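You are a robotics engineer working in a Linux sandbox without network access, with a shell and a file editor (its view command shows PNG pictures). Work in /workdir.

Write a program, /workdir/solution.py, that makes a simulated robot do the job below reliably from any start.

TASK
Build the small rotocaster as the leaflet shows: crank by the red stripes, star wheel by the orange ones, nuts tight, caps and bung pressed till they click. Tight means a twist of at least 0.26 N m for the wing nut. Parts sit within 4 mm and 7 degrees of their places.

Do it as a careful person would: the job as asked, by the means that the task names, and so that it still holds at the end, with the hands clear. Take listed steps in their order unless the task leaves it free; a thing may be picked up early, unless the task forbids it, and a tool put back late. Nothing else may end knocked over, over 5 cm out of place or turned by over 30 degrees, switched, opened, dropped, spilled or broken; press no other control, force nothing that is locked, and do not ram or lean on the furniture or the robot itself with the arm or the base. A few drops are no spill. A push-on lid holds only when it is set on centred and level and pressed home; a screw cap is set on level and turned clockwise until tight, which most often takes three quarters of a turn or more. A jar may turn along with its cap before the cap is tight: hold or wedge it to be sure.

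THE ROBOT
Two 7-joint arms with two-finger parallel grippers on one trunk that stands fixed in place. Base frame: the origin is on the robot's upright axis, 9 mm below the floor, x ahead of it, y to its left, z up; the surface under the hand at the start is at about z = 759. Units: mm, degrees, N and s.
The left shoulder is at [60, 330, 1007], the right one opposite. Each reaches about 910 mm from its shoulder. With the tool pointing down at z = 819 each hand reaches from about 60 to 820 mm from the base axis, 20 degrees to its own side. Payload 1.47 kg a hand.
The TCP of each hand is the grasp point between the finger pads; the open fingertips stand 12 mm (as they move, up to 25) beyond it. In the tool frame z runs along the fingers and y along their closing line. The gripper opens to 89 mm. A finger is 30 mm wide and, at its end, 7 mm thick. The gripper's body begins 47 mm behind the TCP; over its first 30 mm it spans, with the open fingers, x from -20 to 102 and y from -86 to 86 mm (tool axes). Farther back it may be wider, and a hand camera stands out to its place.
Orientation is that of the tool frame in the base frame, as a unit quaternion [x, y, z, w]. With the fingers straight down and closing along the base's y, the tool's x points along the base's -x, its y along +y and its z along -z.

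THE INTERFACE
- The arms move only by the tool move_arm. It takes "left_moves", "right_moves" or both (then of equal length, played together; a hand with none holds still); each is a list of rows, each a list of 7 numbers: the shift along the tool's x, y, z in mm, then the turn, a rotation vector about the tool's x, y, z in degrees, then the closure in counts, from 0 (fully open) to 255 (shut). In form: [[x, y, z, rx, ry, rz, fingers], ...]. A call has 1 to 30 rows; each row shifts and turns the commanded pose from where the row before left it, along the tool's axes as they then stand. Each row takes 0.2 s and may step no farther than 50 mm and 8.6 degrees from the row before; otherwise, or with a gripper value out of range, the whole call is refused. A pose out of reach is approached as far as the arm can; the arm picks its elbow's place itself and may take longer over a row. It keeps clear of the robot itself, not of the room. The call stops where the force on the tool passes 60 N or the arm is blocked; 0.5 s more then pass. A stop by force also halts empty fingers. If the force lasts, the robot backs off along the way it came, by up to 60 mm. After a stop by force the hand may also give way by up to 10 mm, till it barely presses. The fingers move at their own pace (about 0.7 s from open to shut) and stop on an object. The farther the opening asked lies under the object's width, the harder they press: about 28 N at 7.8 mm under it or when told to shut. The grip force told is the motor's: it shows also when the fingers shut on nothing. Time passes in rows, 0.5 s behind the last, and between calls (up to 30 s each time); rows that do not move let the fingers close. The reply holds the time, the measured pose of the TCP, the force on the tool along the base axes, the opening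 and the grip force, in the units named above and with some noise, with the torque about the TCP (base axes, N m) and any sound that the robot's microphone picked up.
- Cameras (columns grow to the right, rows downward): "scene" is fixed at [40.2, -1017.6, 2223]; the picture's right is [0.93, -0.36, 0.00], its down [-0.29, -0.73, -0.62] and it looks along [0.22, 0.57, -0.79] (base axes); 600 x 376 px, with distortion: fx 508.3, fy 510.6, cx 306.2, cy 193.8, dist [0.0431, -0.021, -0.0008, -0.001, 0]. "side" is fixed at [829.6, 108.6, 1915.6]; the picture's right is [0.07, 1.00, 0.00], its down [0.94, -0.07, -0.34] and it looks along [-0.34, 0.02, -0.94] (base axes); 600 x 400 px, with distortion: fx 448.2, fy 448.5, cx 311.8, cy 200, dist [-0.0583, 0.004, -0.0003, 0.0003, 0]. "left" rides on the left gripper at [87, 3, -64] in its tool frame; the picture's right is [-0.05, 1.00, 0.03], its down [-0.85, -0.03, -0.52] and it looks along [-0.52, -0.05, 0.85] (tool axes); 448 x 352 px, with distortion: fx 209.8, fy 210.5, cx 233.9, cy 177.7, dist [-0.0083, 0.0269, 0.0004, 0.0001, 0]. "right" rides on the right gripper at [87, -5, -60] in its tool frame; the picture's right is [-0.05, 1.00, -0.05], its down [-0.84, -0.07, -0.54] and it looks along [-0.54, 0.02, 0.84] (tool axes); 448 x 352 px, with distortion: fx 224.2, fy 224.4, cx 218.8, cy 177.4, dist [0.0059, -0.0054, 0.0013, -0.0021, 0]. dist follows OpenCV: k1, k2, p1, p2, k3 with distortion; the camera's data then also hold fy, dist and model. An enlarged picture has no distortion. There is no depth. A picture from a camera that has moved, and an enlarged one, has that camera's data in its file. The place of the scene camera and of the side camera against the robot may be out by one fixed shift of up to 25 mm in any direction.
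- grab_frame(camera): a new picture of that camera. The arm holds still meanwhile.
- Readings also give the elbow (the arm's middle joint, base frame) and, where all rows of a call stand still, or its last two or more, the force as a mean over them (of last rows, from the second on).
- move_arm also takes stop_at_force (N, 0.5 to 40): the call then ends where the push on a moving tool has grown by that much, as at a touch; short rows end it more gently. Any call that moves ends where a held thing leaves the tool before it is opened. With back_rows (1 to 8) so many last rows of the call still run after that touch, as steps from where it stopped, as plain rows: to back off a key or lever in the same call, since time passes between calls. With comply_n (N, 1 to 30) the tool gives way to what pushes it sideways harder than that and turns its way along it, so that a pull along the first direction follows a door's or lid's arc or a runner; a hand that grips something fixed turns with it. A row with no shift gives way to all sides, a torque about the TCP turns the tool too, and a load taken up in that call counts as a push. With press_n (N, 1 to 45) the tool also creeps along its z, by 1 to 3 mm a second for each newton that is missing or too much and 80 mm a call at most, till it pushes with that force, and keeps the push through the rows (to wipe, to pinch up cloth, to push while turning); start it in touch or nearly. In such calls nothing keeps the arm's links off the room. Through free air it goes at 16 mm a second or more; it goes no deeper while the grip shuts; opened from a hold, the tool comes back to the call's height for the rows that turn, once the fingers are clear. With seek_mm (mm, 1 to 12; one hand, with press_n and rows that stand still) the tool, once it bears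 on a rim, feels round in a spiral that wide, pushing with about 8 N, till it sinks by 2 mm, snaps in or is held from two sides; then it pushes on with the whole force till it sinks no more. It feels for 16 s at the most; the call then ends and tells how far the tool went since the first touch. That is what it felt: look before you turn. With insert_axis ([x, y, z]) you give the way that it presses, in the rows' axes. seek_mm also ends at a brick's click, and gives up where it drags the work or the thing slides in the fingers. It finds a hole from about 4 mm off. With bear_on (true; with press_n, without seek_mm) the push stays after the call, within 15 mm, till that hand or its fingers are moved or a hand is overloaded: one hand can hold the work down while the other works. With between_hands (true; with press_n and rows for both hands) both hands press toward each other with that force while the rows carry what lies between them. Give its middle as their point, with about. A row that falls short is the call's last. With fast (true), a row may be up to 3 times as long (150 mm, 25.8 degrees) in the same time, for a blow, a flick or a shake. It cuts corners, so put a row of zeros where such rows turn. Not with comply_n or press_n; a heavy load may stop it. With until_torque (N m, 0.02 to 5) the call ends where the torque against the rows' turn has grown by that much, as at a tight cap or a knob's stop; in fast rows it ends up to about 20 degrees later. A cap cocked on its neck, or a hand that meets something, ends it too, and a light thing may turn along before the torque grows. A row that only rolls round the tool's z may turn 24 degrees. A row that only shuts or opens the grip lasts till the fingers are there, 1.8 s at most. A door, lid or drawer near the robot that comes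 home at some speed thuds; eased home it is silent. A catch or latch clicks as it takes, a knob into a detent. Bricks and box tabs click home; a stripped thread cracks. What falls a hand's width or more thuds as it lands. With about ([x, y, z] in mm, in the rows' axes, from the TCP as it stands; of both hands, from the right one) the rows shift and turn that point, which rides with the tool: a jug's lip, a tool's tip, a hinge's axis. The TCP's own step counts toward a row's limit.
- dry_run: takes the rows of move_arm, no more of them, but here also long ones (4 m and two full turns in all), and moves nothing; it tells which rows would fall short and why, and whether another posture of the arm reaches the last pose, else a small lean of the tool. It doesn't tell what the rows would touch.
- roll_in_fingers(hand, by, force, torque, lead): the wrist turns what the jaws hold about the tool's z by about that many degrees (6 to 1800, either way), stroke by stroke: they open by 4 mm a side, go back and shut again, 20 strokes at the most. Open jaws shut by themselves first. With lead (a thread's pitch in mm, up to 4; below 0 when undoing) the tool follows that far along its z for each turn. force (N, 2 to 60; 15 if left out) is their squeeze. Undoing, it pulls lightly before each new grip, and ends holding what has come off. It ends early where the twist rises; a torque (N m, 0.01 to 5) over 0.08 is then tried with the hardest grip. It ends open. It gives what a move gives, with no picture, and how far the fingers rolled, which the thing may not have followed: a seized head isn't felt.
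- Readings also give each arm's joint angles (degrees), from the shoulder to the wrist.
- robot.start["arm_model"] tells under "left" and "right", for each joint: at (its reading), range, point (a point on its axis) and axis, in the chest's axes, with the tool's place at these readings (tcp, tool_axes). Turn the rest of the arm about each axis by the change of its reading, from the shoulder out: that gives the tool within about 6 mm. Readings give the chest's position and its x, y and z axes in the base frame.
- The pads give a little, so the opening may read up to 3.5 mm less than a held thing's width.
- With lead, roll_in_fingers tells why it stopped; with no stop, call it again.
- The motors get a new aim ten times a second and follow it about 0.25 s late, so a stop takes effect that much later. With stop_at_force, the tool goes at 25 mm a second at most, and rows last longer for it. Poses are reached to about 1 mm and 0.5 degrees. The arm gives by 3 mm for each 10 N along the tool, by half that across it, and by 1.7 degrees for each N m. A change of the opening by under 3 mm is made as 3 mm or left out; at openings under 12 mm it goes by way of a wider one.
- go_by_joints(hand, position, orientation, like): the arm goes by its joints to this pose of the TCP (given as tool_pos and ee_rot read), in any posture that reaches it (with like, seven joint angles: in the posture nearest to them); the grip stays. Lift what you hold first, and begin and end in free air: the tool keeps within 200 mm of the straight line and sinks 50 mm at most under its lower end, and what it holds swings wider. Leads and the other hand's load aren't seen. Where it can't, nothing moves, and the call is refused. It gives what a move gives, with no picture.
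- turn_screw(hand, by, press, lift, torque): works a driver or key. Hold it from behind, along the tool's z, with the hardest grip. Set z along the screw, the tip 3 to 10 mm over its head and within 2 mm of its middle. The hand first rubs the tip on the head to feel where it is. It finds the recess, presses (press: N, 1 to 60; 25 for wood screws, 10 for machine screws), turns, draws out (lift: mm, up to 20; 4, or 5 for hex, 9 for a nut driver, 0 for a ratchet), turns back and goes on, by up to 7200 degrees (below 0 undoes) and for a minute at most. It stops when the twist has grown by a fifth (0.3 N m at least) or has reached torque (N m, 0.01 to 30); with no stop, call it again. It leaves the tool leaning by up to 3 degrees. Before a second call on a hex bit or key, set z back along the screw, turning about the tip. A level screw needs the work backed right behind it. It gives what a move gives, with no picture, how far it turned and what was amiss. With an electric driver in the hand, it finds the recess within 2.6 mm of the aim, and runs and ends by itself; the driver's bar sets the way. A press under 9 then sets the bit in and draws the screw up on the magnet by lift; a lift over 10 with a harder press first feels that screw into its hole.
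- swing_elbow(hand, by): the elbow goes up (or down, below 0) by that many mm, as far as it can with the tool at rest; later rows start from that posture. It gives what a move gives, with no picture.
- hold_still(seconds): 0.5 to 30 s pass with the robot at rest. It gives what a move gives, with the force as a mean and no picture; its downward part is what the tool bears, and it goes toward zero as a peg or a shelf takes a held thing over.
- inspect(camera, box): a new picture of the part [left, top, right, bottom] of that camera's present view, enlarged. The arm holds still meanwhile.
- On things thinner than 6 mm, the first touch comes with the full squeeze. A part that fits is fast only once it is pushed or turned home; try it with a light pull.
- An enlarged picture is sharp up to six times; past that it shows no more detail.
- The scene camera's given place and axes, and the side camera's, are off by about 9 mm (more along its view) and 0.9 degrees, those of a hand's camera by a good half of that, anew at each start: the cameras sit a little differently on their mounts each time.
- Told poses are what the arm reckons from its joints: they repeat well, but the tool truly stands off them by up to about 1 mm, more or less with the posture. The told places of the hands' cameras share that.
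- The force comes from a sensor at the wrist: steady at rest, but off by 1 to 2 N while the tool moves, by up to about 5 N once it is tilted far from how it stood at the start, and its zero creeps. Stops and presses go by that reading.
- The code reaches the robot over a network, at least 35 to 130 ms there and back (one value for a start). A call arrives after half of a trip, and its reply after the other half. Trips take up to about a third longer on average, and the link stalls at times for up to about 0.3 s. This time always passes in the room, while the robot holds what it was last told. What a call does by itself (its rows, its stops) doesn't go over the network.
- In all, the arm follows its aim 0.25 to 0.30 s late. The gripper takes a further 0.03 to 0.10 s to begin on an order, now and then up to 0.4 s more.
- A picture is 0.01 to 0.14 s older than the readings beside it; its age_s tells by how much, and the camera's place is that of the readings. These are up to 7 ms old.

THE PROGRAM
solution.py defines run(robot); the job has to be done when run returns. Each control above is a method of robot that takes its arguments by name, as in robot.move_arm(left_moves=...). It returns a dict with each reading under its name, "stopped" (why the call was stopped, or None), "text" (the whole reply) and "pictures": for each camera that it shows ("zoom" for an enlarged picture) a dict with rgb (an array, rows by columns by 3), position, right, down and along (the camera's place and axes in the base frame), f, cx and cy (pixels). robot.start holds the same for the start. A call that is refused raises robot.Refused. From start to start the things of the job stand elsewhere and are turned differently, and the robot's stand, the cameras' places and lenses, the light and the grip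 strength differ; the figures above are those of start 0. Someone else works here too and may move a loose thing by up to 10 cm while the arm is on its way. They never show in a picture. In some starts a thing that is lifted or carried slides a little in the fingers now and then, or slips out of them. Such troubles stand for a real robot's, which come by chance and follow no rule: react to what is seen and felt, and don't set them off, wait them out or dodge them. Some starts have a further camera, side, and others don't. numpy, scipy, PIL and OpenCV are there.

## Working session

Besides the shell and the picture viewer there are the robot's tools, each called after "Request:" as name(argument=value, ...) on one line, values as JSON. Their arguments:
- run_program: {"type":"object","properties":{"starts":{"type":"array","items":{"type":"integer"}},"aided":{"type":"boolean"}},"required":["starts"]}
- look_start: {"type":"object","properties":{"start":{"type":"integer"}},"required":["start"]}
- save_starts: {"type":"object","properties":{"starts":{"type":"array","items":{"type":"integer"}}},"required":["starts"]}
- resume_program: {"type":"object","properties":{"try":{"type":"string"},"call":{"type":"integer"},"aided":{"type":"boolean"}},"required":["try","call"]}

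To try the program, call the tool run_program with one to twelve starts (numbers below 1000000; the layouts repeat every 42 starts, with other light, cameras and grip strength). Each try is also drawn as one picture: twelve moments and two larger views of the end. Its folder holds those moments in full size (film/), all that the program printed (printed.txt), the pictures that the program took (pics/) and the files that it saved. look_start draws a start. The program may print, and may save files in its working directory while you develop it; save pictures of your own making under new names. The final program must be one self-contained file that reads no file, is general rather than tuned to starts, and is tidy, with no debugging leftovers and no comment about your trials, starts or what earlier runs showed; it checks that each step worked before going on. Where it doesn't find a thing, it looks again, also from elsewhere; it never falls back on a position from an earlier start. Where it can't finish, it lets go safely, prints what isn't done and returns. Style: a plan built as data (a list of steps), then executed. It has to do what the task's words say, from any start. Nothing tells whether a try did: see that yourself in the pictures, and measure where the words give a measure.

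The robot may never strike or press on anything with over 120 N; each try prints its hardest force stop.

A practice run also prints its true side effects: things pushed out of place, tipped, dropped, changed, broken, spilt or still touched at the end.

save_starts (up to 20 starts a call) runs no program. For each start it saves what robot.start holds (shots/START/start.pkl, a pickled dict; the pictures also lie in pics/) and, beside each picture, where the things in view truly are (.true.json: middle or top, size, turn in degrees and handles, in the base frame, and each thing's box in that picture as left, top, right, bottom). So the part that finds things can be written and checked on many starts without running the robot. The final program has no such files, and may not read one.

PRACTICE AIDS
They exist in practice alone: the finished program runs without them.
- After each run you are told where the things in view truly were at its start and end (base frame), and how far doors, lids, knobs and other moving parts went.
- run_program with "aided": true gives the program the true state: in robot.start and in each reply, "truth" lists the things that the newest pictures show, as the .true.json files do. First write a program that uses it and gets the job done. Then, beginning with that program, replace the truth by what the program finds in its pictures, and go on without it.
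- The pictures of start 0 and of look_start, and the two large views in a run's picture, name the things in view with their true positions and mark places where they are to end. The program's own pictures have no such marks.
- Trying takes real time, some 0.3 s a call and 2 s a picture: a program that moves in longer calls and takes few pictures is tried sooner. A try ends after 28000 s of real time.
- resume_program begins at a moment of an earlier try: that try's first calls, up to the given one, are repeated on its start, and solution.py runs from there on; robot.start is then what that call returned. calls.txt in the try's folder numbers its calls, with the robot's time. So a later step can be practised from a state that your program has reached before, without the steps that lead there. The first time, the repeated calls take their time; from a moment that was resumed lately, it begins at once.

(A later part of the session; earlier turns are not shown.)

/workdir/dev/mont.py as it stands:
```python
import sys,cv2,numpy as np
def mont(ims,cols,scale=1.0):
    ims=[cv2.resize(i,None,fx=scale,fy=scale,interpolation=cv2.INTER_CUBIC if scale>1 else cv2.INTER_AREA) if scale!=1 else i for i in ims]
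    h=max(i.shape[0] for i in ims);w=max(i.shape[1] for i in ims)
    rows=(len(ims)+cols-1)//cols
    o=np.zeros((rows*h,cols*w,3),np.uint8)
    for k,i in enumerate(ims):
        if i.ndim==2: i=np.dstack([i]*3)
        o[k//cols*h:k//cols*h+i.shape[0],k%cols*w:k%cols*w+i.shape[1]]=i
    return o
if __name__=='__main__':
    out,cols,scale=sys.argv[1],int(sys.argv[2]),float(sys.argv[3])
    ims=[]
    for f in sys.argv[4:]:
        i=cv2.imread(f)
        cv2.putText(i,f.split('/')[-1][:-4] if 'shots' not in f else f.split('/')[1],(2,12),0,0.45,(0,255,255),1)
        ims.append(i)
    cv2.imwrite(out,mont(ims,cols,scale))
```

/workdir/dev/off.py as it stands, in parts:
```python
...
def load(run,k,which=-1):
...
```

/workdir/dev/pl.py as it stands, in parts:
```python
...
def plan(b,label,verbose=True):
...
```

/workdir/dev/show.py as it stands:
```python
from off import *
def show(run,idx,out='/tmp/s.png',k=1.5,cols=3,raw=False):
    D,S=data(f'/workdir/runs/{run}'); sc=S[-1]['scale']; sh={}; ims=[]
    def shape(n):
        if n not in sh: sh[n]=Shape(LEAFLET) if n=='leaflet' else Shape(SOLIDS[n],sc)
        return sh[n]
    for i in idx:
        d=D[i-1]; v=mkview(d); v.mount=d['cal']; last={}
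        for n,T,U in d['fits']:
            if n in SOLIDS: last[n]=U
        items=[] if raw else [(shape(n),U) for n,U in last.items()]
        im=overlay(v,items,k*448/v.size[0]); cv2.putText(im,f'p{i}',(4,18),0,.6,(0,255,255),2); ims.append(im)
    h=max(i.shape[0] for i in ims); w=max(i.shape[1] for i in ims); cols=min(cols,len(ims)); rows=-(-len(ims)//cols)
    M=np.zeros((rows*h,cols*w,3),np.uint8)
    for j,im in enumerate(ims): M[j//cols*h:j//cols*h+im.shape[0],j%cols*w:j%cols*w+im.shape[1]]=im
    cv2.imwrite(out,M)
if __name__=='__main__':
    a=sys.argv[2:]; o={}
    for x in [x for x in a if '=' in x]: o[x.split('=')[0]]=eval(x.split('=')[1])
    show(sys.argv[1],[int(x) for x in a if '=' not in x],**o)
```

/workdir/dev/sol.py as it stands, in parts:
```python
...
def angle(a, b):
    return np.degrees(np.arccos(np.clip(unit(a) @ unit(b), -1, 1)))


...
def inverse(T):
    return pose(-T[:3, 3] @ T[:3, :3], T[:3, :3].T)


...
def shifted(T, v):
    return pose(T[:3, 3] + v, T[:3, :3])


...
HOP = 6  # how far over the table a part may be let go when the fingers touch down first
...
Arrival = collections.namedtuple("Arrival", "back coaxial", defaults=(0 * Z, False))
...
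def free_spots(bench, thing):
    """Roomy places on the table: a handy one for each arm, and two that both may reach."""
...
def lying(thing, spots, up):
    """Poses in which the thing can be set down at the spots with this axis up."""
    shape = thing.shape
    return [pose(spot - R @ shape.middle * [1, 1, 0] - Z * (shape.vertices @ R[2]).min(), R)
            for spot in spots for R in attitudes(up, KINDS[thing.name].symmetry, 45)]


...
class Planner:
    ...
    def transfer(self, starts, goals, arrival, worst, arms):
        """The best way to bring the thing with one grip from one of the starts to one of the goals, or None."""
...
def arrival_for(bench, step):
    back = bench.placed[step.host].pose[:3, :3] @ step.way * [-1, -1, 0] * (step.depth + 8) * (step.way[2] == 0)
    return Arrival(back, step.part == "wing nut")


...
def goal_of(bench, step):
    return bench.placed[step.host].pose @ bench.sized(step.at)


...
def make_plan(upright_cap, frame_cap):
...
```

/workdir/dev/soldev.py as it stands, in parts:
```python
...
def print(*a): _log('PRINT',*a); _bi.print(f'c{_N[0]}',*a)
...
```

```bash
cd /workdir && cat src/f_survey.py && cat dev/off.py dev/pl.py
```

```text
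# ---------------------------------------------------------------------------
# Looking over the bench
# ---------------------------------------------------------------------------

# Where the cameras look down from, each as (x, y to the arm's own side, roll).
FIRST_LOOK = [(350, 500, -45), (600, 575, 45), (550, 425, -90), (600, 125, -90), (500, 125, -45)]
SECOND_LOOK = [(450, 550, 90), (720, 450, -45), (700, 220, 0), (450, 275, 0), (350, 80, 45)]
# Close views, each as (roll, lean sideways, lean outward).
CLOSE_LOOKS = [(-90, 18, -8), (0, 0, -38), (90, -18, -8)]
CALIBRATION_LOOKS = [(-135, 0, 0), (-90, 32, 0), (-45, 0, -15), (0, 0, -40), (45, -32, 0), (90, 0, 20), (135, 0, -10)]
TALL_PARTS = ["inner frame", "rest", "upright"]
CREDIBLE, FAINT = 0.36, 0.12


def looking_down(arm, eye, roll):
    """The tool pose that has the camera at the eye, or as near as it gets, looking about straight down."""
    R = turn(Z * (heading(eye - arm.shoulder) + arm.outward * roll)) @ tool_axes(0, Y * -30)
    return arm.within_reach(arm.with_camera_at(eye, R))


def look_over(bench, places):
    views = []
    for arm in sorted(bench.arms, key=lambda arm: arm is not bench.active):
        arm.set_gap(0)
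        for x, y, roll in places:
            bench.travel(arm, looking_down(arm, np.array([x, y * arm.outward, bench.table + 440]), roll))
            views.append(arm.picture())
    return views


def ranked(shape, poses, views, screens, kind):
    """(merit, pose) for each of the poses once it is fitted to all views; the best comes first."""
    results, slack = [], 5 + shape.radius / 12
    for T in poses:
        T = fit(shape, T, views, on_table(0.6 * slack, min(10, 400 / shape.radius)), screens, slack)
        usual = max(T[2, :3] @ R @ up for R in kind.symmetry for up in kind.ups) > 0.95
        results.append((merit(shape, T, views, screens) * (1 if usual else 0.85), T))
    return sorted(results, key=lambda result: -result[0])


def calibrate(bench, views, caution):
    """Fits the board's place, the kit's size, the table's height, the cameras' mounts and the joints' errors together.

    The greater the caution, the nearer the table stays to its height so far, and the arms to what is told of them.
    """
    board, sightings = bench.placed["board"], []
    for view in views:
        T, screens = board.pose, bench.screens(board)
        for slack in (25, 8):
            T = fit(board.shape, T, [view], np.array([1, 1, 1, 0.1, 0.1, 0.1]) * slack / 2.5, screens, slack)
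        points = board.shape.points[visible_edges(view, board.shape, T, screens)[0]]
        if len(points) > 350 and support(board.shape, T, [view], screens) > 0.68:
            weight = view.grain(board.middle) / (0.2 + 0.001 * np.linalg.norm(view.eye - board.middle))
            sightings.append((view, points[::30] / bench.scale, view.project(carry(T, points[::30])), weight))
    spread = np.r_[40, 40, 12, 10, 0.2, np.tile([5, 5, 6, 0.5, 0.5, 0.5] + [0.004] * 7, 2)]

    def unpack(x):
        x = x * spread
        arms = {arm: (nudged(arm.told_mount, own[:6]), own[6:]) for arm, own in zip(bench.arms, x[5:].reshape(2, -1))}
        return nudged(board.pose, [*x[:3], 0, 0, x[3]]), bench.scale + x[4], arms

    def camera(view, mount, joint_errors):
        return nudged(view.told, view.jacobian @ joint_errors) @ mount

    def misses(x):
        T, scale, arms = unpack(x)
        return np.concatenate([x * caution] + [
            (view.project(carry(T, points * scale), camera(view, *arms[view.arm])) - pixels).ravel() * weight
            for view, points, pixels, weight in sightings])

    rough = least_squares(misses, 0 * spread, loss="soft_l1", x_scale="jac", max_nfev=30).x
    best = least_squares(misses, rough, loss="cauchy", f_scale=2, x_scale="jac", max_nfev=15).x
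    board.pose, bench.scale, arms = unpack(best)
    board.shape, bench.table = bench.shape("board"), board.pose[2, 3]
    for arm in bench.arms:
        arm.adopt(*arms[arm])
    for view in views:
        view.carrier, view.mount = camera(view, np.eye(4), view.arm.joint_errors), view.arm.mount


def find_board(bench, views):
    """Finds the board while neither its size nor the table's height is known."""
    shape, kind, best = bench.shape("board"), Kind(1, "red", SINGLE), (0.25, None, None)
    for view in sorted(views, key=lambda view: -(view.palette["wood"] * view.palette.over_table).sum())[:4]:
        for T in distinct(spot(view, shape, kind, [Z], [bench.table], []), shape, kind, 3):
            for slack in (25, 10):
                T = fit(shape, T, [view], [slack / 2, slack / 2, slack, 0.5, 0.5, 2], slack=slack)
            best = max(best, (merit(shape, T, [view], []), T, view.eye), key=lambda entry: entry[0])
    _, T, eye = best
    if T is not None:
        bench.scale = (eye[2] - bench.table) / (eye[2] - T[2, 3])
        T = pose(eye + (T[:3, 3] - eye) * bench.scale, turn(Z * heading(T[:3, 0])))
        bench.placed["board"] = bench.add("board", T)
        calibrate(bench, views, caution=3)
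    return T is not None


def map_table(bench, views):
    """Notes where bare table was seen."""
    points = cell_points(bench.table)
    for view in views:
        pixels = view.project(points)
        bare = view.palette["table"] * view.palette.over_table * ~blind(view, [])
        bench.bare = np.maximum(bench.bare, sample(bare, pixels) * view.shows(pixels))


def find_leaflet(bench, views):
    """Finds the leaflet, and its size, by the gap that its foot leaves in the bare table."""
    map_table(bench, views)
    evidence, best = np.float32(bench.bare > 0.5), (-np.inf,)
    paint(evidence, footprint(bench.placed["board"]), 0.6)
    for yaw, size in itertools.product(range(-30, 31, 2), np.arange(0.9, 1.11, 0.02)):
        offsets = np.dstack([*(np.indices((121, 121)) - 60) * CELL]) @ turn(Z * yaw)[:2, :2] / size
        ahead, beside = offsets[..., 0], np.abs(offsets[..., 1]) - 207
        foot = (ahead > 0) & (ahead < 180) & (beside < 0)
        zones = [(-1, foot), (-0.5, foot & (ahead < 30)), (-0.5, foot & (ahead < 90) & (beside > -30)),
                 (1, (np.abs(ahead + 15) < 15) & (beside < 0)), (1, (np.abs(ahead - 45) < 45) & (np.abs(beside - 15) < 15))]
        scores = cv2.filter2D(evidence, -1, sum(weight * zone / zone.sum() for weight, zone in zones))
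        best = max(best, (*cv2.minMaxLoc(scores)[1::2], yaw, size))
    _, at, yaw, bench.leaflet_size = best
    T = pose(cell_points(bench.table)[at[::-1]], turn(Z * yaw))
    bench.add("leaflet", fit(bench.shape("leaflet"), T, views, on_table(4, 1), bench.screens(), 7))


def find_rack(bench, views):
    shape, kind, screens = bench.shape("full rack"), Kind(1, "wood", SINGLE), bench.screens()
    trials = [trial for view in views for trial in spot(view, shape, kind, [Z], [bench.table], screens)]
    for score, T in ranked(shape, distinct(trials, shape, kind, 4), views, screens, kind)[:1]:
        if score > CREDIBLE:
            bench.add("rack", T)


def candidates(bench, name, views, thorough):
    """(merit, pose) for all that looks like this part and is no other known thing; the best comes first."""
    shape, kind, outline, results = bench.shape(name), KINDS[name], bench.table_outline(), []
    for rack in bench.named("rack"):
        places = [rack.pose @ bench.sized(T) for part, T in RACK_PLACES if part == name]
        results += [(1.3 * score, T) for score, T in ranked(shape, places, views, bench.screens(), kind)]
    if thorough or sum(score > CREDIBLE for score, _ in results) < kind.count:
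        grounds = [(bench.table, ())] + [(bench.table + 21 * bench.scale, [bench.placed["board"]])] * thorough
        for level, ground in grounds:
            screens, ups = bench.screens(*ground), kind.ups + kind.odd_ups * thorough
            trials = [(score, T) for view in views for score, T in spot(view, shape, kind, ups, [level], screens)
                      if on_board(bench, carry(T, shape.middle)) == bool(ground)
                      and cv2.pointPolygonTest(outline, carry(T, shape.middle)[:2].tolist(), False) > 0]
            results += ranked(shape, distinct(trials, shape, kind, 4 * kind.count + 3), views, bench.screens(), kind)
    return sorted([(score * bench.trust(T), T) for score, T in results], key=lambda result: -result[0])


def on_board(bench, point):
    board = bench.placed["board"]
    return bool((np.abs(carry(inverse(board.pose), point)) < board.shape.vertices.max(0))[:2].all())


def missing(bench):
    return [name for name, kind in KINDS.items() if len(bench.named(name)) < kind.count]


def is_new(bench, name, T):
    middle = carry(T, bench.shape(name).middle)
    return name in missing(bench) and all(
        np.linalg.norm(middle - other.middle) > min(other.shape.radius, 40) for other in bench.named(name))


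def find_parts(bench, views, names, thorough=False):
    """Adds the parts that the views show and that are not known yet."""
    if not bench.named("rack"):
        find_rack(bench, views)
    for name in names:
        for score, T in candidates(bench, name, views, thorough):
            if score > CREDIBLE and is_new(bench, name, T):
                bench.add(name, T)


def close_ups(bench, arm, points, looks, distance, margin):
    """Yields enlarged pictures of the points from several sides."""
    middle, obstacles = (points.min(0) + points.max(0)) / 2, bench.obstacles()
    arm.set_gap(0)
    for roll, sideways, outward in looks:
        R = turn(Z * arm.bearing(pose(middle))) @ tool_axes(roll, (sideways, outward, 0))
        T = arm.with_camera_at(middle - distance * R @ unit([-0.3, 0, 1]), R)
        for _ in range(2):
            T = arm.within_reach(T)
            T = shifted(T, Z * obstacles.rise(arm, shifted(T, -12 * Z), hand_points(0)))
        if arm.posture(T) is not None:
            bench.travel(arm, T)
            yield arm.look(points, margin)


def take_bearings(bench, least_support):
    """Calibrates the hand cameras on the board; returns the views of the whole bench, or None if they don't agree."""
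    bench.forget()
    views = look_over(bench, FIRST_LOOK)
    if not find_board(bench, views):
        views += look_over(bench, SECOND_LOOK)
        if not find_board(bench, views):
            return None
    find_leaflet(bench, views)
    find_parts(bench, views, TALL_PARTS)
    board = bench.placed["board"]
    close = [view for arm in sorted(bench.arms, key=lambda arm: arm is not bench.active)
             for view in close_ups(bench, arm, board.corners, CALIBRATION_LOOKS, 170, 1.0)]
    for caution in (1, 0.25):
        calibrate(bench, views + close, caution)
    return views if support(board.shape, board.pose, close, bench.screens(board)) > least_support else None


def survey(bench):
    """Finds everything on the bench."""
    for arm in bench.arms:
        arm.move(shifted(arm.aim, Z * max(1080 - arm.aim[2, 3], 1)))
        arm.rejoin(arm.parking)
    views = take_bearings(bench, 0.7) or take_bearings(bench, 0.55) or take_bearings(bench, 0.35)
    if not views:
        raise Trouble("the base board can't be made out")
    del bench.things[1:]
    find_leaflet(bench, views)
    find_parts(bench, views, KINDS)
    for thing in bench.things:
        if thing.name in KINDS:
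            paint(bench.bare, footprint(thing, 15), 1)
    for name in missing(bench):
        views += search(bench, name, views)


def nearest_arm(bench, point):
    return min(bench.arms, key=lambda arm: np.linalg.norm(point - arm.shoulder) - 120 * (arm is bench.active))


def examine(bench, thing):
    """Looks at a thing from several sides and works out how it lies, be that askew; returns the merit of that."""
    shape, screens, random = thing.shape, bench.screens(thing), np.random.default_rng(0)
    around = thing.middle + (shape.radius + 25) * np.vstack([np.eye(3), -np.eye(3)])
    views = list(close_ups(bench, nearest_arm(bench, thing.middle), around, CLOSE_LOOKS, 150 + shape.radius, 1.3))
    best, middle = 0.0, pose(shape.middle)
    tumbles = [(0, R) for R in sorted(Rotation.create_group("O").as_matrix(), key=np.trace, reverse=True)]
    shakes = [(wildness, np.eye(3)) for wildness in [0.1, 0.3, 1, 1, 3, 3] * 8]
    for count, (wildness, R) in enumerate(tumbles[:1] + (shakes + tumbles) * 2):
        T = nudged(thing.pose @ middle, random.normal(0, np.repeat([6 * min(wildness, 1), 40 * wildness], 3)))
        T = T @ pose(R=R) @ inverse(middle)
        for slack in (10, 3):
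            T = fit(shape, T, views, np.repeat([0.4, 25 / shape.radius], 3) * slack, screens, slack)
        score = merit(shape, T, views, screens) * (carry(T, shape.vertices)[:, 2].min() > bench.table - 3)
        if score > best:
            best, thing.pose = score, T
        if best < count / 480 or best > CREDIBLE and support(shape, thing.pose, views, screens) > 0.75:
            break
    thing.examined = True
    return best * min(support(shape, thing.pose, views, screens) / 0.62, 1) ** 2


def blue_spread(view, drawing):
    """How far the blue in the leaflet's view from above spreads across the page and up it, or None."""
    across, up = np.meshgrid(np.arange(-85, 85, 0.5), np.arange(-60, 60, 0.5))
    logs = np.log(sample(cv2.GaussianBlur(view.rgb, (0, 0), 1), view.project(
        carry(drawing, np.dstack([across, up, 0 * up])))) + 8)
    brightness, blueness = logs.mean(-1), logs[..., 2] - logs[..., 0]
    paper = brightness > np.percentile(brightness, 75)
    brightness, blueness = brightness - np.median(brightness[paper]), blueness - np.median(blueness[paper])
    inked = cv2.morphologyEx(np.uint8(brightness < -0.35), cv2.MORPH_OPEN, np.ones((11, 11)))
    for left, low, width, height, area in cv2.connectedComponentsWithStats(inked)[2][1:]:
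        if 150 < width < 270 and 105 < height < 170 and area > 0.7 * width * height:
            inside = cv2.blur(blueness, (5, 5))[low + 4:low + height - 4, left + 4:left + width - 20]
            blue = np.argwhere(inside > max(0.15, 0.4 * inside.max()))
            return blue.std(0)[::-1] if len(blue) > 60 else None
    return None


def read_leaflet(bench):
    """Which caps the leaflet shows on the uprights, and which on the outer frame."""
    leaflet = bench.named("leaflet")[0]
    drawing = leaflet.pose @ np.diag([*[bench.leaflet_size] * 3, 1]) @ TOP_VIEW
    arms = sorted(bench.arms, key=lambda arm: arm is not nearest_arm(bench, drawing[:3, 3]))
    for (lean, aside), arm in itertools.product([(25, 0), (35, 25), (35, -25), (10, 0)], arms):
        R = turn(Z * (heading(leaflet.pose[:3, 0]) + aside)) @ tool_axes(arm.outward * 90, Y * -(lean + 15))
        T = bench.over(arm, arm.with_camera_at(drawing[:3, 3] - 400 * R @ unit([-0.3, 0, 1]), R), 0)
        if arm.posture(T) is not None:
            arm.set_gap(0)
            bench.travel(arm, T)
            spread = blue_spread(arm.look(carry(drawing, box(170, 120, 1).vertices), 1.05), drawing)
            if spread is not None and spread.max() > max(3 * spread.min(), 30):
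                return ("blue cap", "black cap") if spread[0] > spread[1] else ("black cap", "blue cap")
    raise Trouble("the leaflet can't be read")


def take_stock(bench, views):
    """Follows the loose things that the views show, and forgets those that have left their places."""
    for thing in bench.present():
        screens = bench.screens(thing)
        plain = [view for view in views if exposure(view, thing.shape, thing.pose, screens) > 0.4]
        if plain and not thing.host and thing.name in KINDS:
            T = fit(thing.shape, thing.pose, plain, on_table(3), screens, 6)
            if support(thing.shape, T, plain, screens) < 0.4 and merit(thing.shape, T, plain, screens) < 0.25:
                bench.things.remove(thing)
    find_parts(bench, views, missing(bench))


def search(bench, name, known_views=(), near=None):
    """Searches for a part, first near where it was last; returns the new views."""
    views, rejected = [], []
    for places in (None, SECOND_LOOK, FIRST_LOOK):
        if name not in missing(bench):
            break
        if places:
            views += look_over(bench, places)
        elif near is not None:
            ground = [*near[:2], bench.table] + 200 * np.array([X, -X, Y, -Y])
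            views += close_ups(bench, nearest_arm(bench, near), ground, CLOSE_LOOKS, 400, 3)
        if views:
            take_stock(bench, views)
        found = candidates(bench, name, [*known_views, *views], True) if name in missing(bench) else []
        tried = len(rejected)
        for score, T in found:
            fresh = all(np.linalg.norm(T[:3, 3] - point) > 20 for point in rejected)
            if score > FAINT and fresh and len(rejected) < tried + 2 and is_new(bench, name, T):
                thing = bench.add(name, T)
                if examine(bench, thing) < CREDIBLE:
                    bench.things.remove(thing)
                    rejected.append(T[:3, 3])
    bench.letdowns += rejected
    return views


def find_build(bench):
    """Finds the board again, with all that is built on it."""
    board, kind = bench.placed["board"], Kind(1, "red", SINGLE)
    views = list(close_ups(bench, nearest_arm(bench, board.middle), board.corners, CLOSE_LOOKS, 450, 3))
    trials = [trial for view in views for trial in spot(view, board.shape, kind, [Z], [board.corners[:, 2].min()], [])]
    score, T = ranked(board.shape, [board.pose, *distinct(trials, board.shape, kind, 4)], views, [], kind)[0]
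    if score < FAINT:
        raise Trouble("the base board can't be made out")
    bench.shift(board, T)
    board.examined = True
    take_stock(bench, views)
import sys; sys.path.insert(0,'/workdir/dev')
from soldev import *
import soldev as sd
from builtins import print
sd._log=lambda *a:None
import sol
for _n in ("sight","fit_in_hand","host_in","examine","candidates"): globals()[_n]=getattr(sol,_n)
from mont import mont
import pickle,json,glob,time
np.set_printoptions(precision=2,suppress=True,linewidth=170)
NAMES={'caster base board':'board','frame rest':'rest','striker peg':'peg','lower mould half':'lower mould','upper mould half':'upper mould','clamp batten':'batten','black bearing cap':'black cap','blue bearing cap':'blue cap'}
def data(r):
    D,S=pickle.load(open(r+'/data.pkl','rb'))
    for d in D: d['dir']=r
    return D,S
def mkview(d):
    if isinstance(d['rgb'],tuple):
        f=open(d['dir']+'/rgb.bin','rb'); f.seek(d['rgb'][0]); d['rgb']=cv2.imdecode(np.frombuffer(f.read(d['rgb'][1]),np.uint8),1)
    v=View.__new__(View); K=d['K']
    View.__init__(v,dict(f=K[0,0],fy=K[1,1],cx=K[0,2]+.5,cy=K[1,2]+.5,rgb=d['rgb']),d['carrier'],d['mount'])
    v.hand=v.side=d['side']; v.name=d.get('name'); v.fingers=Arm.fingers(NS(gap=d.get('gap',88.8))); v.told=d.get('told',d['carrier']); v.jacobian=d.get('jacobian')
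    return v
def truth(k):
    out=[]
    for f in sorted(glob.glob(f'/workdir/shots/{k}/pics/*.true.json')):
        for t in json.load(open(f))['things']:
            if not any(t['centre']==u['centre'] for u in out): t['name']=NAMES.get(t['name'],t['name']); out.append(t)
    return out
def overlay(v,items,k=1,screens=None):
    im=cv2.resize(v.rgb.clip(0,255).astype(np.uint8)[...,::-1],None,fx=k,fy=k,interpolation=cv2.INTER_CUBIC)
    for sh,T in items:
        i,px,n,o=visible_edges(v,sh,T,[x for x in items if x[1] is not T] if screens is None else screens)
        for p,oo in zip((px+.5)*k-.5,o): im[int(round(p[1])),int(round(p[0]))]=(0,255,0) if oo else (255,255,0)
    return im[::-1,::-1].copy()
def views(k,run='008'):
    D,s,z=pickle.load(open(f'/workdir/runs/{run}_start{k}/cal.pkl','rb')); V=[]
    for d in D:
        v=mkview(d); v.mount=d['cal']; v.hand=v.side; V.append(v)
    return V,s,z
from types import SimpleNamespace as NS
def fakebench(k): return Bench(NS(start=pickle.load(open(f'/workdir/shots/{k}/start.pkl','rb'))))
def compare(b,k):
    tr=truth(k); o=[]
    for t in b.things:
        e=min([np.linalg.norm((t.middle-u['centre'])[:2]) for u in tr if u['name']==t.name],default=-1)
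        o.append(f"{t.name[:7]}:{getattr(t,'score',0):.2f}/{e:.0f}".replace('0.','.').replace('/-1',''))
    print(k,round(b.scale,3),round(b.table,1),missing(b),' '.join(o))
def load(run,k,which=-1):
    r=f'/workdir/runs/{run:03d}_start{k}'; D,S=data(r); f=Bench(NS(start=pickle.load(open(r+'/start.pkl','rb'))))
    s=[s for s in S if s['label']==which][0] if isinstance(which,str) else S[which] if which<30 else [s for s in S if s['call']==which][-1]
    b=sd._thaw(s,f)
    class L(list):
        def __getitem__(self,i):
            if isinstance(i,slice): return [self[j] for j in range(len(D))[i]]
            v=mkview(D[i]); v.arm=b.arms[v.side=='right']; v.mount=v.arm.mount; v.gap=D[i]['gap']; v.d=D[i]; return v
    return b,L(D)
from off import *
import sol
def plan(b,label,verbose=True):
    step=[s for s in make_plan(*b.caps) if s.label==label][0]; t=time.time()
    goal=b.placed[step.host].pose @ b.sized(step.at); parts=[p for p in b.named(step.part) if not p.host]; planners=[Planner(b,p) for p in parts]
    try: thing,route=best_route(b,step,parts,goal)
    except Trouble:
        thing,route=None,[]
        for p in parts: p.astray=False
    if not verbose: return route,thing
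    print(label,'goal',goal[:3,3].round(),[p.thing.middle[:2].round() for p in planners],round(time.time()-t,1),*[f"{p.arm.side[0]}{p.cost:.0f}{[int(round(angle((T@inverse(p.hold))[:3,2],-Z))) for T in(p.start,p.goal)]}{p.goal[:2,3].round()}" for p in route])
    return planners
if __name__=='__main__':
  for r,k,l in[(26,6,"red-side upright's cap"),(26,8,"plain-side frame cap")]:
    b,V=load(r,k,l); P=plan(b,l); print('  spots',[s[:2] for s in free_spots(b,P[0].thing)])
```

```bash
cd /workdir/dev && python3 show.py 031_start50 88,89,90,94,95,157 k=1 cols=3 && cat ../src/e_bench.py
```

```text
Traceback (most recent call last):
  File "/workdir/dev/show.py", line 20, in <module>
    show(sys.argv[1],[int(x) for x in a if '=' not in x],**o)
                      ~~~^^^
ValueError: invalid literal for int() with base 10: '88,89,90,94,95,157'
```

View /tmp/s.png

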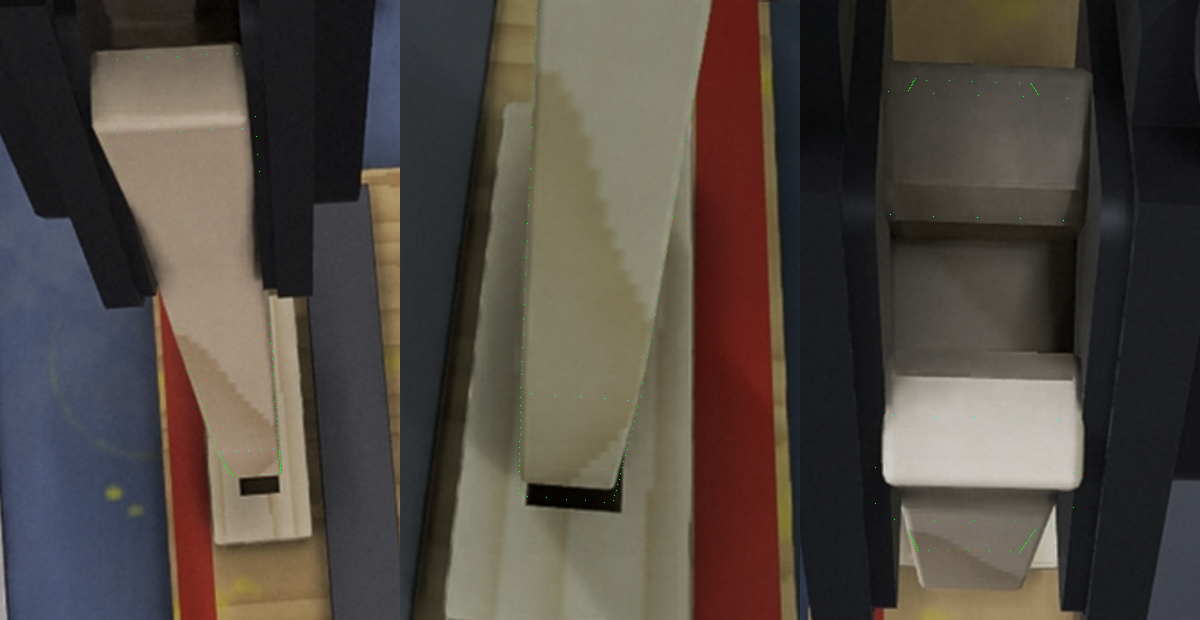

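```bash
cd /workdir/dev && python3 show.py 031_start50 88 89 90 94 95 157 k=1 cols=3 ; cat ../src/e_bench.py
```

```text
# ---------------------------------------------------------------------------
# The bench: what stands on it, and how to get about without touching it
# ---------------------------------------------------------------------------

CELL, CORNER, CELLS = 5, np.array([-100, -1000]), (280, 400)
USUAL_TABLE = 750
FOREARM = 110  # the room that the forearm needs round its axis
SLIDE = 30  # how far a load may slide down in the fingers unnoticed


def cells(points):
    return tuple(np.clip((points[:, :2] - CORNER) / CELL + 0.5, 0, np.array(CELLS) - 1).astype(int).T)


def cell_points(z):
    return np.dstack([*(np.indices(CELLS) * CELL + CORNER[:, None, None]), np.full(CELLS, z)])


@functools.lru_cache(maxsize=None)
def hand_points(gap):
    """Points at most 45 mm apart throughout the hand."""
    return np.vstack([list(itertools.product(*[np.linspace(a, b, int((b - a) / 45) + 2) for a, b in extents.T]))
                      for extents in hand_boxes(gap)])


class Thing:
    def __init__(self, name, shape, T):
        self.name, self.shape, self.pose = name, shape, T
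        self.astray = False  # it has left its pose, and must be searched for
        self.examined = False  # its pose was worked out from several sides
        self.fast = False  # it was heard or felt to be fast in its place
        self.host, self.place = None, None  # what it is built onto, and where it belongs within that

    @property
    def middle(self):
        return carry(self.pose, self.shape.middle)

    @property
    def corners(self):
        return carry(self.pose, self.shape.vertices)


def footprint(thing, margin=0):
    """The cells under a thing's corners, as pixels of a map."""
    return np.array(cells(thing.corners + margin * unit((thing.corners - thing.middle) * [1, 1, 0]))[::-1]).T


class Obstacles:
    """The table, the robot's trunk and some things, as they stand at one moment."""

    def __init__(self, things, table):
        self.things, self.table = things, table
        self.points = np.vstack([np.zeros((1, 3))] + [carry(thing.pose, thing.shape.skin) for thing in things])

    def heights(self):
        heights = np.full(CELLS, self.table + (0 if self.things else 200), np.float32)
        heights[cell_points(0)[..., 0] < 110] = 1080
        np.maximum.at(heights, cells(self.points), self.points[:, 2])
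        return cv2.dilate(heights, cv2.getStructuringElement(cv2.MORPH_ELLIPSE, (13, 13)))

    def clearance(self, T, gap):
        """How far the hand at T keeps from everything, up to 12 mm."""
        boxes = hand_boxes(gap)
        corners = carry(T, box_corners(boxes))
        room = min(corners[:, 2].min() - self.table, 12)
        if room > 0:
            near = ((self.points > corners.min(0) - room) & (self.points < corners.max(0) + room)).all(1)
            room = min(room, box_distance(boxes, carry(inverse(T), self.points[near])))
        for thing in self.things:
            near = np.linalg.norm(corners - thing.middle, axis=1) < thing.shape.radius + room
            if room > 0 and near.any():
                room = min(room, thing.shape.outside(carry(inverse(thing.pose), corners[near])))
        return room

    def under_forearm(self, arm, T):
        """How far the things beneath stand up into the forearm's way, with the tool at T."""
        apart = self.points[self.points[:, 2] > self.table + 40][::3, None] - arm.forearm(T)
        chords = FOREARM ** 2 - (apart[..., :2] ** 2).sum(-1)
        return (apart[..., 2][chords > 0] + np.sqrt(chords[chords > 0])).max(initial=0)

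    def rise(self, arm, T, points):
        """How far the tool must rise from T for these points of its frame, and the forearm, to pass over everything."""
        points = carry(T, points)
        return max((self.heights[cells(points)] - points[:, 2]).max() + 22, self.under_forearm(arm, T))


class Bench:
    def __init__(self, robot):
        self.arms = [Arm(robot, side) for side in ("left", "right")]
        self.active, self.doubted, self.shapes = None, False, {}
        self.venture, self.mishaps = [], []  # the tool pose now aimed at, and those at which something went wrong
        self.latest = None  # the step that was done last
        self.letdowns = []  # the points at which a part seemed to lie, but didn't
        self.forget()

    def forget(self):
        """Drops all that was learnt from pictures."""
        self.things, self.placed, self.scale, self.leaflet_size = [], {}, 1.0, 1.0
        self.table, self.bare = USUAL_TABLE, np.zeros(CELLS, np.float32)
        for arm in self.arms:
            arm.adopt(arm.told_mount, np.zeros(7))

    def shape(self, name):
        scale = self.leaflet_size if name == "leaflet" else self.scale
        if (name, scale) not in self.shapes:
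            self.shapes[name, scale] = Shape(SOLIDS[name], scale)
        return self.shapes[name, scale]

    def sized(self, T):
        """A pose within the nominal kit, for the kit at hand."""
        return pose(T[:3, 3] * self.scale, T[:3, :3])

    def add(self, name, T):
        self.things.append(Thing(name, self.shape(name), T))
        return self.things[-1]

    def named(self, name):
        return [thing for thing in self.present() if thing.name == name]

    def present(self, *left_out):
        return [thing for thing in self.things if thing not in left_out and not thing.astray]

    def screens(self, *left_out):
        return [(thing.shape, thing.pose) for thing in self.present(*left_out)]

    def obstacles(self, *left_out):
        return Obstacles(self.present(*left_out), self.table)

    def table_outline(self):
        bare = cv2.erode(np.uint8(self.bare > 0.5), np.ones((3, 3))) > 0
        return cv2.convexHull(np.float32(cell_points(0)[bare][:, :2]))

    def trust(self, T):
        """How far to believe a sighting at T, after the letdowns there."""
        return 0.6 ** sum(np.linalg.norm(T[:3, 3] - point) < 25 for point in self.letdowns)

    def shun_venture(self):
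        """Makes the tool pose last aimed at less likely to be chosen again."""
        self.mishaps, self.venture = self.mishaps + self.venture, []

    def shift(self, thing, T):
        """Notes that a thing, with all that is built on it, is at T."""
        for rider in self.things:
            if rider.host is thing:
                self.shift(rider, T @ inverse(thing.pose) @ rider.pose)
        thing.pose = pose(T[:3, 3], turn(rotvec(T)))

    def bulk(self, arm, slide=0):
        """Points throughout the hand and its load, in the tool frame."""
        points = [hand_points(0), hand_points(int(max(arm.gap, arm.wanted_gap)))]
        if arm.load:
            load = carry(arm.hold, arm.load.shape.skin[::3])
            points += [load, load + Z * slide, load - arm.aim[2, :3] * slide]
        return np.vstack(points)

    def over(self, arm, T, least, slide=0):
        """T, raised by at least so much, and till the hand and its load are above everything."""
        return arm.within_reach(shifted(T, Z * max(self.obstacles(arm.load).rise(arm, T, self.bulk(arm, slide)), least)))

    def route(self, arm, T, obstacles):
        """Poses that lead over everything on the way from where the hand is, and down to T."""
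        path, points = arm.way_to(T), self.bulk(arm, SLIDE)
        lifts = np.array([max(obstacles.rise(arm, P, points) + 15, 0) for P in path])
        lifts = np.minimum(np.maximum.accumulate(lifts), np.maximum.accumulate(lifts[::-1])[::-1])
        path = [arm.within_reach(shifted(P, Z * lift)) for P, lift in zip(path, lifts)]
        return [shifted(P, Z * max(obstacles.rise(arm, P, points), 0)) for P in path] + [T]

    def swing(self, arm, T, obstacles):
        """Goes to T by the joints, if their plain way there is short and clear; True if it did."""
        if arm.posture(T) is None:
            return False
        tools, points = np.array(arm.way_to(T)), self.bulk(arm, SLIDE)
        track, line = tools[:, :3, 3], np.linspace(arm.aim[:3, 3], T[:3, 3], len(tools))
        return (np.linalg.norm(track - line, axis=1).max() < 170 and track[:, 2].min() > line[:, 2].min() - 35
                and all(obstacles.rise(arm, P, points) < 10 for P in tools) and arm.rejoin(T))

    def travel(self, arm, T):
        """Takes the hand to T, a pose with free air above it, once the other arm is out of the way.

        Long stretches are gone by the joints, which keeps the elbow up.
        """
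        if self.active not in (None, arm):
            self.park(self.active)
        self.active, obstacles, raised = arm, self.obstacles(arm.load), self.over(arm, arm.aim, 0, SLIDE)
        if np.linalg.norm((raised - arm.aim)[:3, 3]) > 5 or not arm.load and abs(arm.gap - arm.wanted_gap) > 5:
            arm.move(raised)
        path = self.route(arm, T, obstacles)
        while path:
            gone = next((n for n in range(len(path), 4, -1) if self.swing(arm, path[n - 1], obstacles)), 0)
            if not gone and not arm.move(*path[:5]) and len(path) <= 5:
                raise Trouble(f"the {arm.side} arm was held up on its way")
            del path[:gone or 5]

    def park(self, arm):
        self.travel(arm, arm.parking)
        self.active = None
```

View /tmp/s.png

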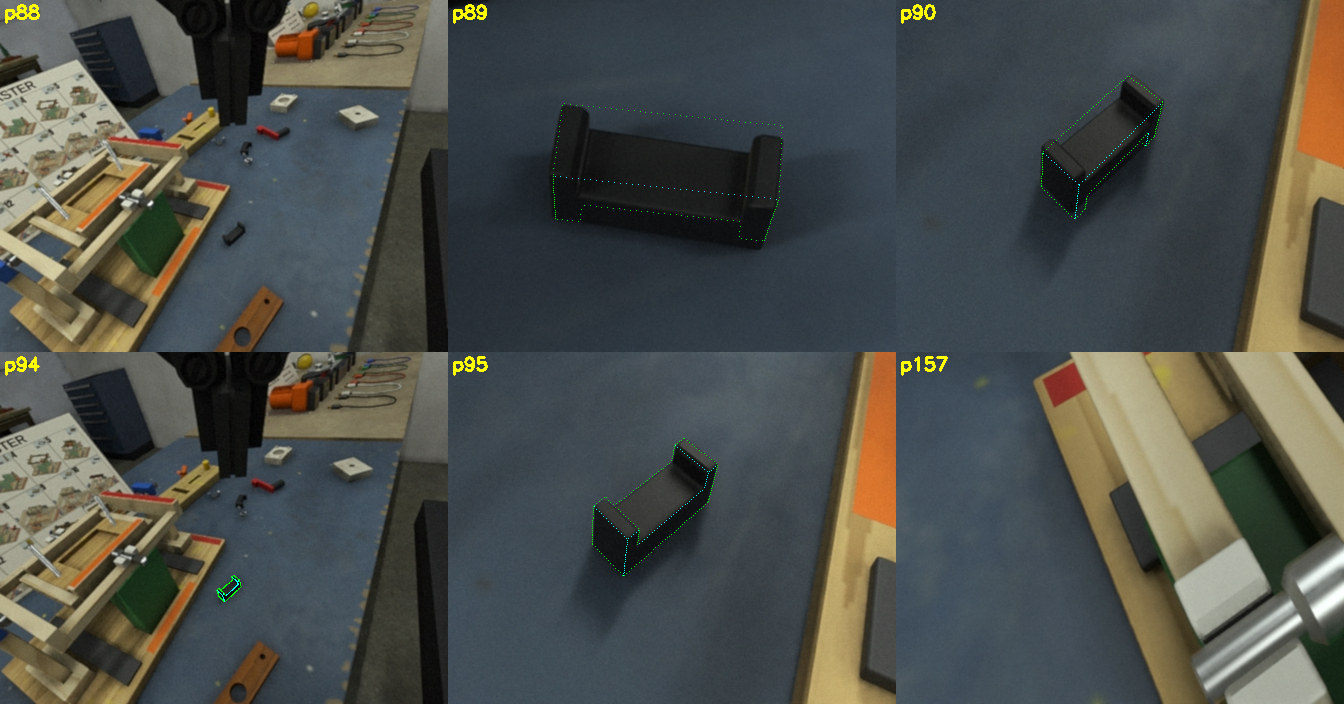

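```bash
cd /workdir/dev && cat > t.py <<'E'
from pl import *
b,V=load(31,50,'plain-side frame cap')
P=plan(b,'plain-side frame cap')[0]
th=P.thing; print(th.pose)
spots=free_spots(b,th); print(spots)
step=[s for s in make_plan(*b.caps) if s.label=='plain-side frame cap'][0]
goal=goal_of(b,step)
def d(p): return p and f"{p.arm.side[0]}{p.cost:.0f}{[int(round(angle((T@inverse(p.hold))[:3,2],-Z))) for T in(p.start,p.goal)]}{p.start[:2,3].round()}{p.goal[:2,3].round()} w{p.width:.0f}"
for up in [Z,Y,X,-Z]:
    stops=lying(th,spots,up)
    print(up,'first',d(P.transfer([th.pose],[shifted(T,Z*HOP) for T in stops],Arrival(),np.inf,b.arms)),'last',*[d(P.transfer(stops,[goal],arrival_for(b,step),np.inf,[a])) for a in b.arms])
    for up2 in [Z,Y,X]:
        print('    ->',up2,d(P.transfer(stops,[shifted(T,Z*HOP) for T in lying(th,spots,up2)],Arrival(),np.inf,b.arms)))
E
time python3 t.py
```

```text
plain-side frame cap goal [654. -48. 892.] [array([ 426., -131.])] 15.7
[[   0.34    0.94    0.    425.46]
 [   0.94   -0.34    0.   -130.99]
 [   0.      0.     -1.    772.7 ]
 [   0.      0.      0.      1.  ]]
[array([ 345.  , -160.  ,  753.16]), array([ 400.  , -130.  ,  753.16]), array([445.  , 200.  , 753.16]), array([ 395.  , -195.  ,  753.16])]
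[0. 0. 1.] first None last l4[15, 15][ 345. -160.][654. -48.] w38 r1[0, 0][ 345. -160.][654. -48.] w38
    -> [0. 0. 1.] r1[0, 0][ 345. -160.][ 345. -160.] w38
    -> [0. 1. 0.] None
    -> [1. 0. 0.] r17[38, 52][ 345. -160.][452. 207.] w14
[0. 1. 0.] first None last None None
    -> [0. 0. 1.] r24[60, 30][452. 207.][ 345. -160.] w38
    -> [0. 1. 0.] r2[0, 0][ 345. -150.][ 338. -153.] w38
    -> [1. 0. 0.] None
[1. 0. 0.] first r25[38, 52][ 425. -131.][ 393. -123.] w14 last None None
    -> [0. 0. 1.] r16[37, 52][ 338. -153.][445. 200.] w14
    -> [0. 1. 0.] None
    -> [1. 0. 0.] r1[0, 0][ 345. -150.][ 345. -150.] w14
[-0. -0. -1.] first r3[0, 0][ 425. -131.][ 345. -160.] w38 last None None
    -> [0. 0. 1.] None
    -> [0. 1. 0.] None
    -> [1. 0. 0.] r24[38, 52][ 345. -160.][438. 193.] w14
real	0m54.963s
user	0m54.847s
sys	0m0.123s
```

```bash
cd /workdir && cat dev/plan_all.py dev/ed.py; grep -h "slipped\|shifted\|can't be made out in" runs/02[4-9]*/printed.txt runs/03*/printed.txt | sort | uniq -c | cut -c1-140; grep -l "slipped" runs/*/printed.txt
```

```text
from pl import *
def truthbench(k):
    b=fakebench(k); tr=truth(k); bt=tr[0]; b.scale=bt['size'][0]/340; b.table=bt['foot_top_z'][0]
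    for t in tr:
        sh=b.shape(t['name']); R=turn(Z*t['yaw'])@turn(X*90*(t['tilt']>45)); T=pose(np.array(t['centre'])-R@sh.middle,R)
        if t['name']=='board': T[2,3]=b.table
        elif t['foot_top_z'][0]<b.table+3: T[2,3]+=b.table-carry(T,sh.vertices)[:,2].min()
        b.add(t['name'],T)
    b.placed['board']=b.things[0]; u=sorted(b.named('upright'),key=lambda t:t.middle[1]); d=unit(u[1].middle-u[0].middle)
    r=b.add('rack',pose([*(u[0].middle-30*b.scale*d)[:2],b.table],turn(Z*heading(d)))); b.add('bung',r.pose@b.sized(IN_RACK[2][1]))
    P=cell_points(0); b.bare=np.float32((P[...,0]>230)&(P[...,0]<1000)&(abs(P[...,1])<720))
    b.add('leaflet',pose([max(750,carry(b.things[0].pose,b.things[0].shape.vertices)[:,0].max()+40),b.things[0].middle[1]+60,b.table]))
    b.caps=("blue cap","black cap")[::1 if k%2 else -1]
    return b
if __name__=='__main__':
  for k in sys.argv[1:]:
    b=load(*map(int,k.split(':')),'peg')[0] if ':' in k else truthbench(int(k)); o=[]; t0=time.time()
    for s in make_plan(*b.caps):
        if s.label in b.placed: continue
        host=b.placed[s.host]; goal=host.pose@b.sized(s.at)
        if all(t.host for t in b.named(s.part)): b.placed[s.label]=b.add(s.part,goal); b.placed[s.label].host=host; continue
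        t1=time.time(); r,t=plan(b,s.label,False)
        ln=lambda p,T:round(angle((T@inverse(p.hold))[:3,2],-Z))
        d=lambda p:f"{p.arm.side[0]}{p.cost:.0f}({ln(p,p.start)},{ln(p,p.goal)})".replace('(0,0)','')
        if not r or route_cost(r)>9: o.append(f"{s.part[:3]}:"+('>'.join(map(d,r)) or 'NONE')+f'[{time.time()-t1:.0f}s]')
        t=t or [t for t in b.named(s.part) if not t.host][0]
        t.pose,t.host=goal,host; b.placed[s.label]=t
        if r: b.active=r[-1].arm
    print(k,round(time.time()-t0),' '.join(o),flush=True)
def sub(p,*pairs):
    p='/workdir/src/'+p; s=open(p).read()
    for a,b in zip(pairs[::2],pairs[1::2]):
        if isinstance(a,tuple): i=s.index(a[0]); j=s.index(a[1],i) if a[1] else len(s); s=s[:i]+b+s[j:]
        else: assert a in s,a; s=s.replace(a,b)
    open(p,'w').write(s)
      1 c101 orange-side rest: the rest has slipped out of the fingers
      1 c419 orange-side frame cap: the black cap has slipped out of the fingers
      1 c553 star wheel: the star wheel has slipped out of the fingers
      1 c576 crank: the crank has slipped out of the fingers
      1 c625 star wheel: the star wheel has slipped out of the fingers
      1 c711 first wing nut: the wing nut has slipped out of the fingers
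      1 c720 crank: the crank has shifted too far in the fingers
      1 c749 first wing nut: the wing nut has slipped out of the fingers
      1 c859 crank: the crank has shifted too far in the fingers
      1 c889 crank: the crank has shifted too far in the fingers
runs/024_start1/printed.txt
runs/025_start2/printed.txt
runs/026_start7/printed.txt
runs/031_start46/printed.txt
runs/031_start49/printed.txt
runs/031_start50/printed.txt
```

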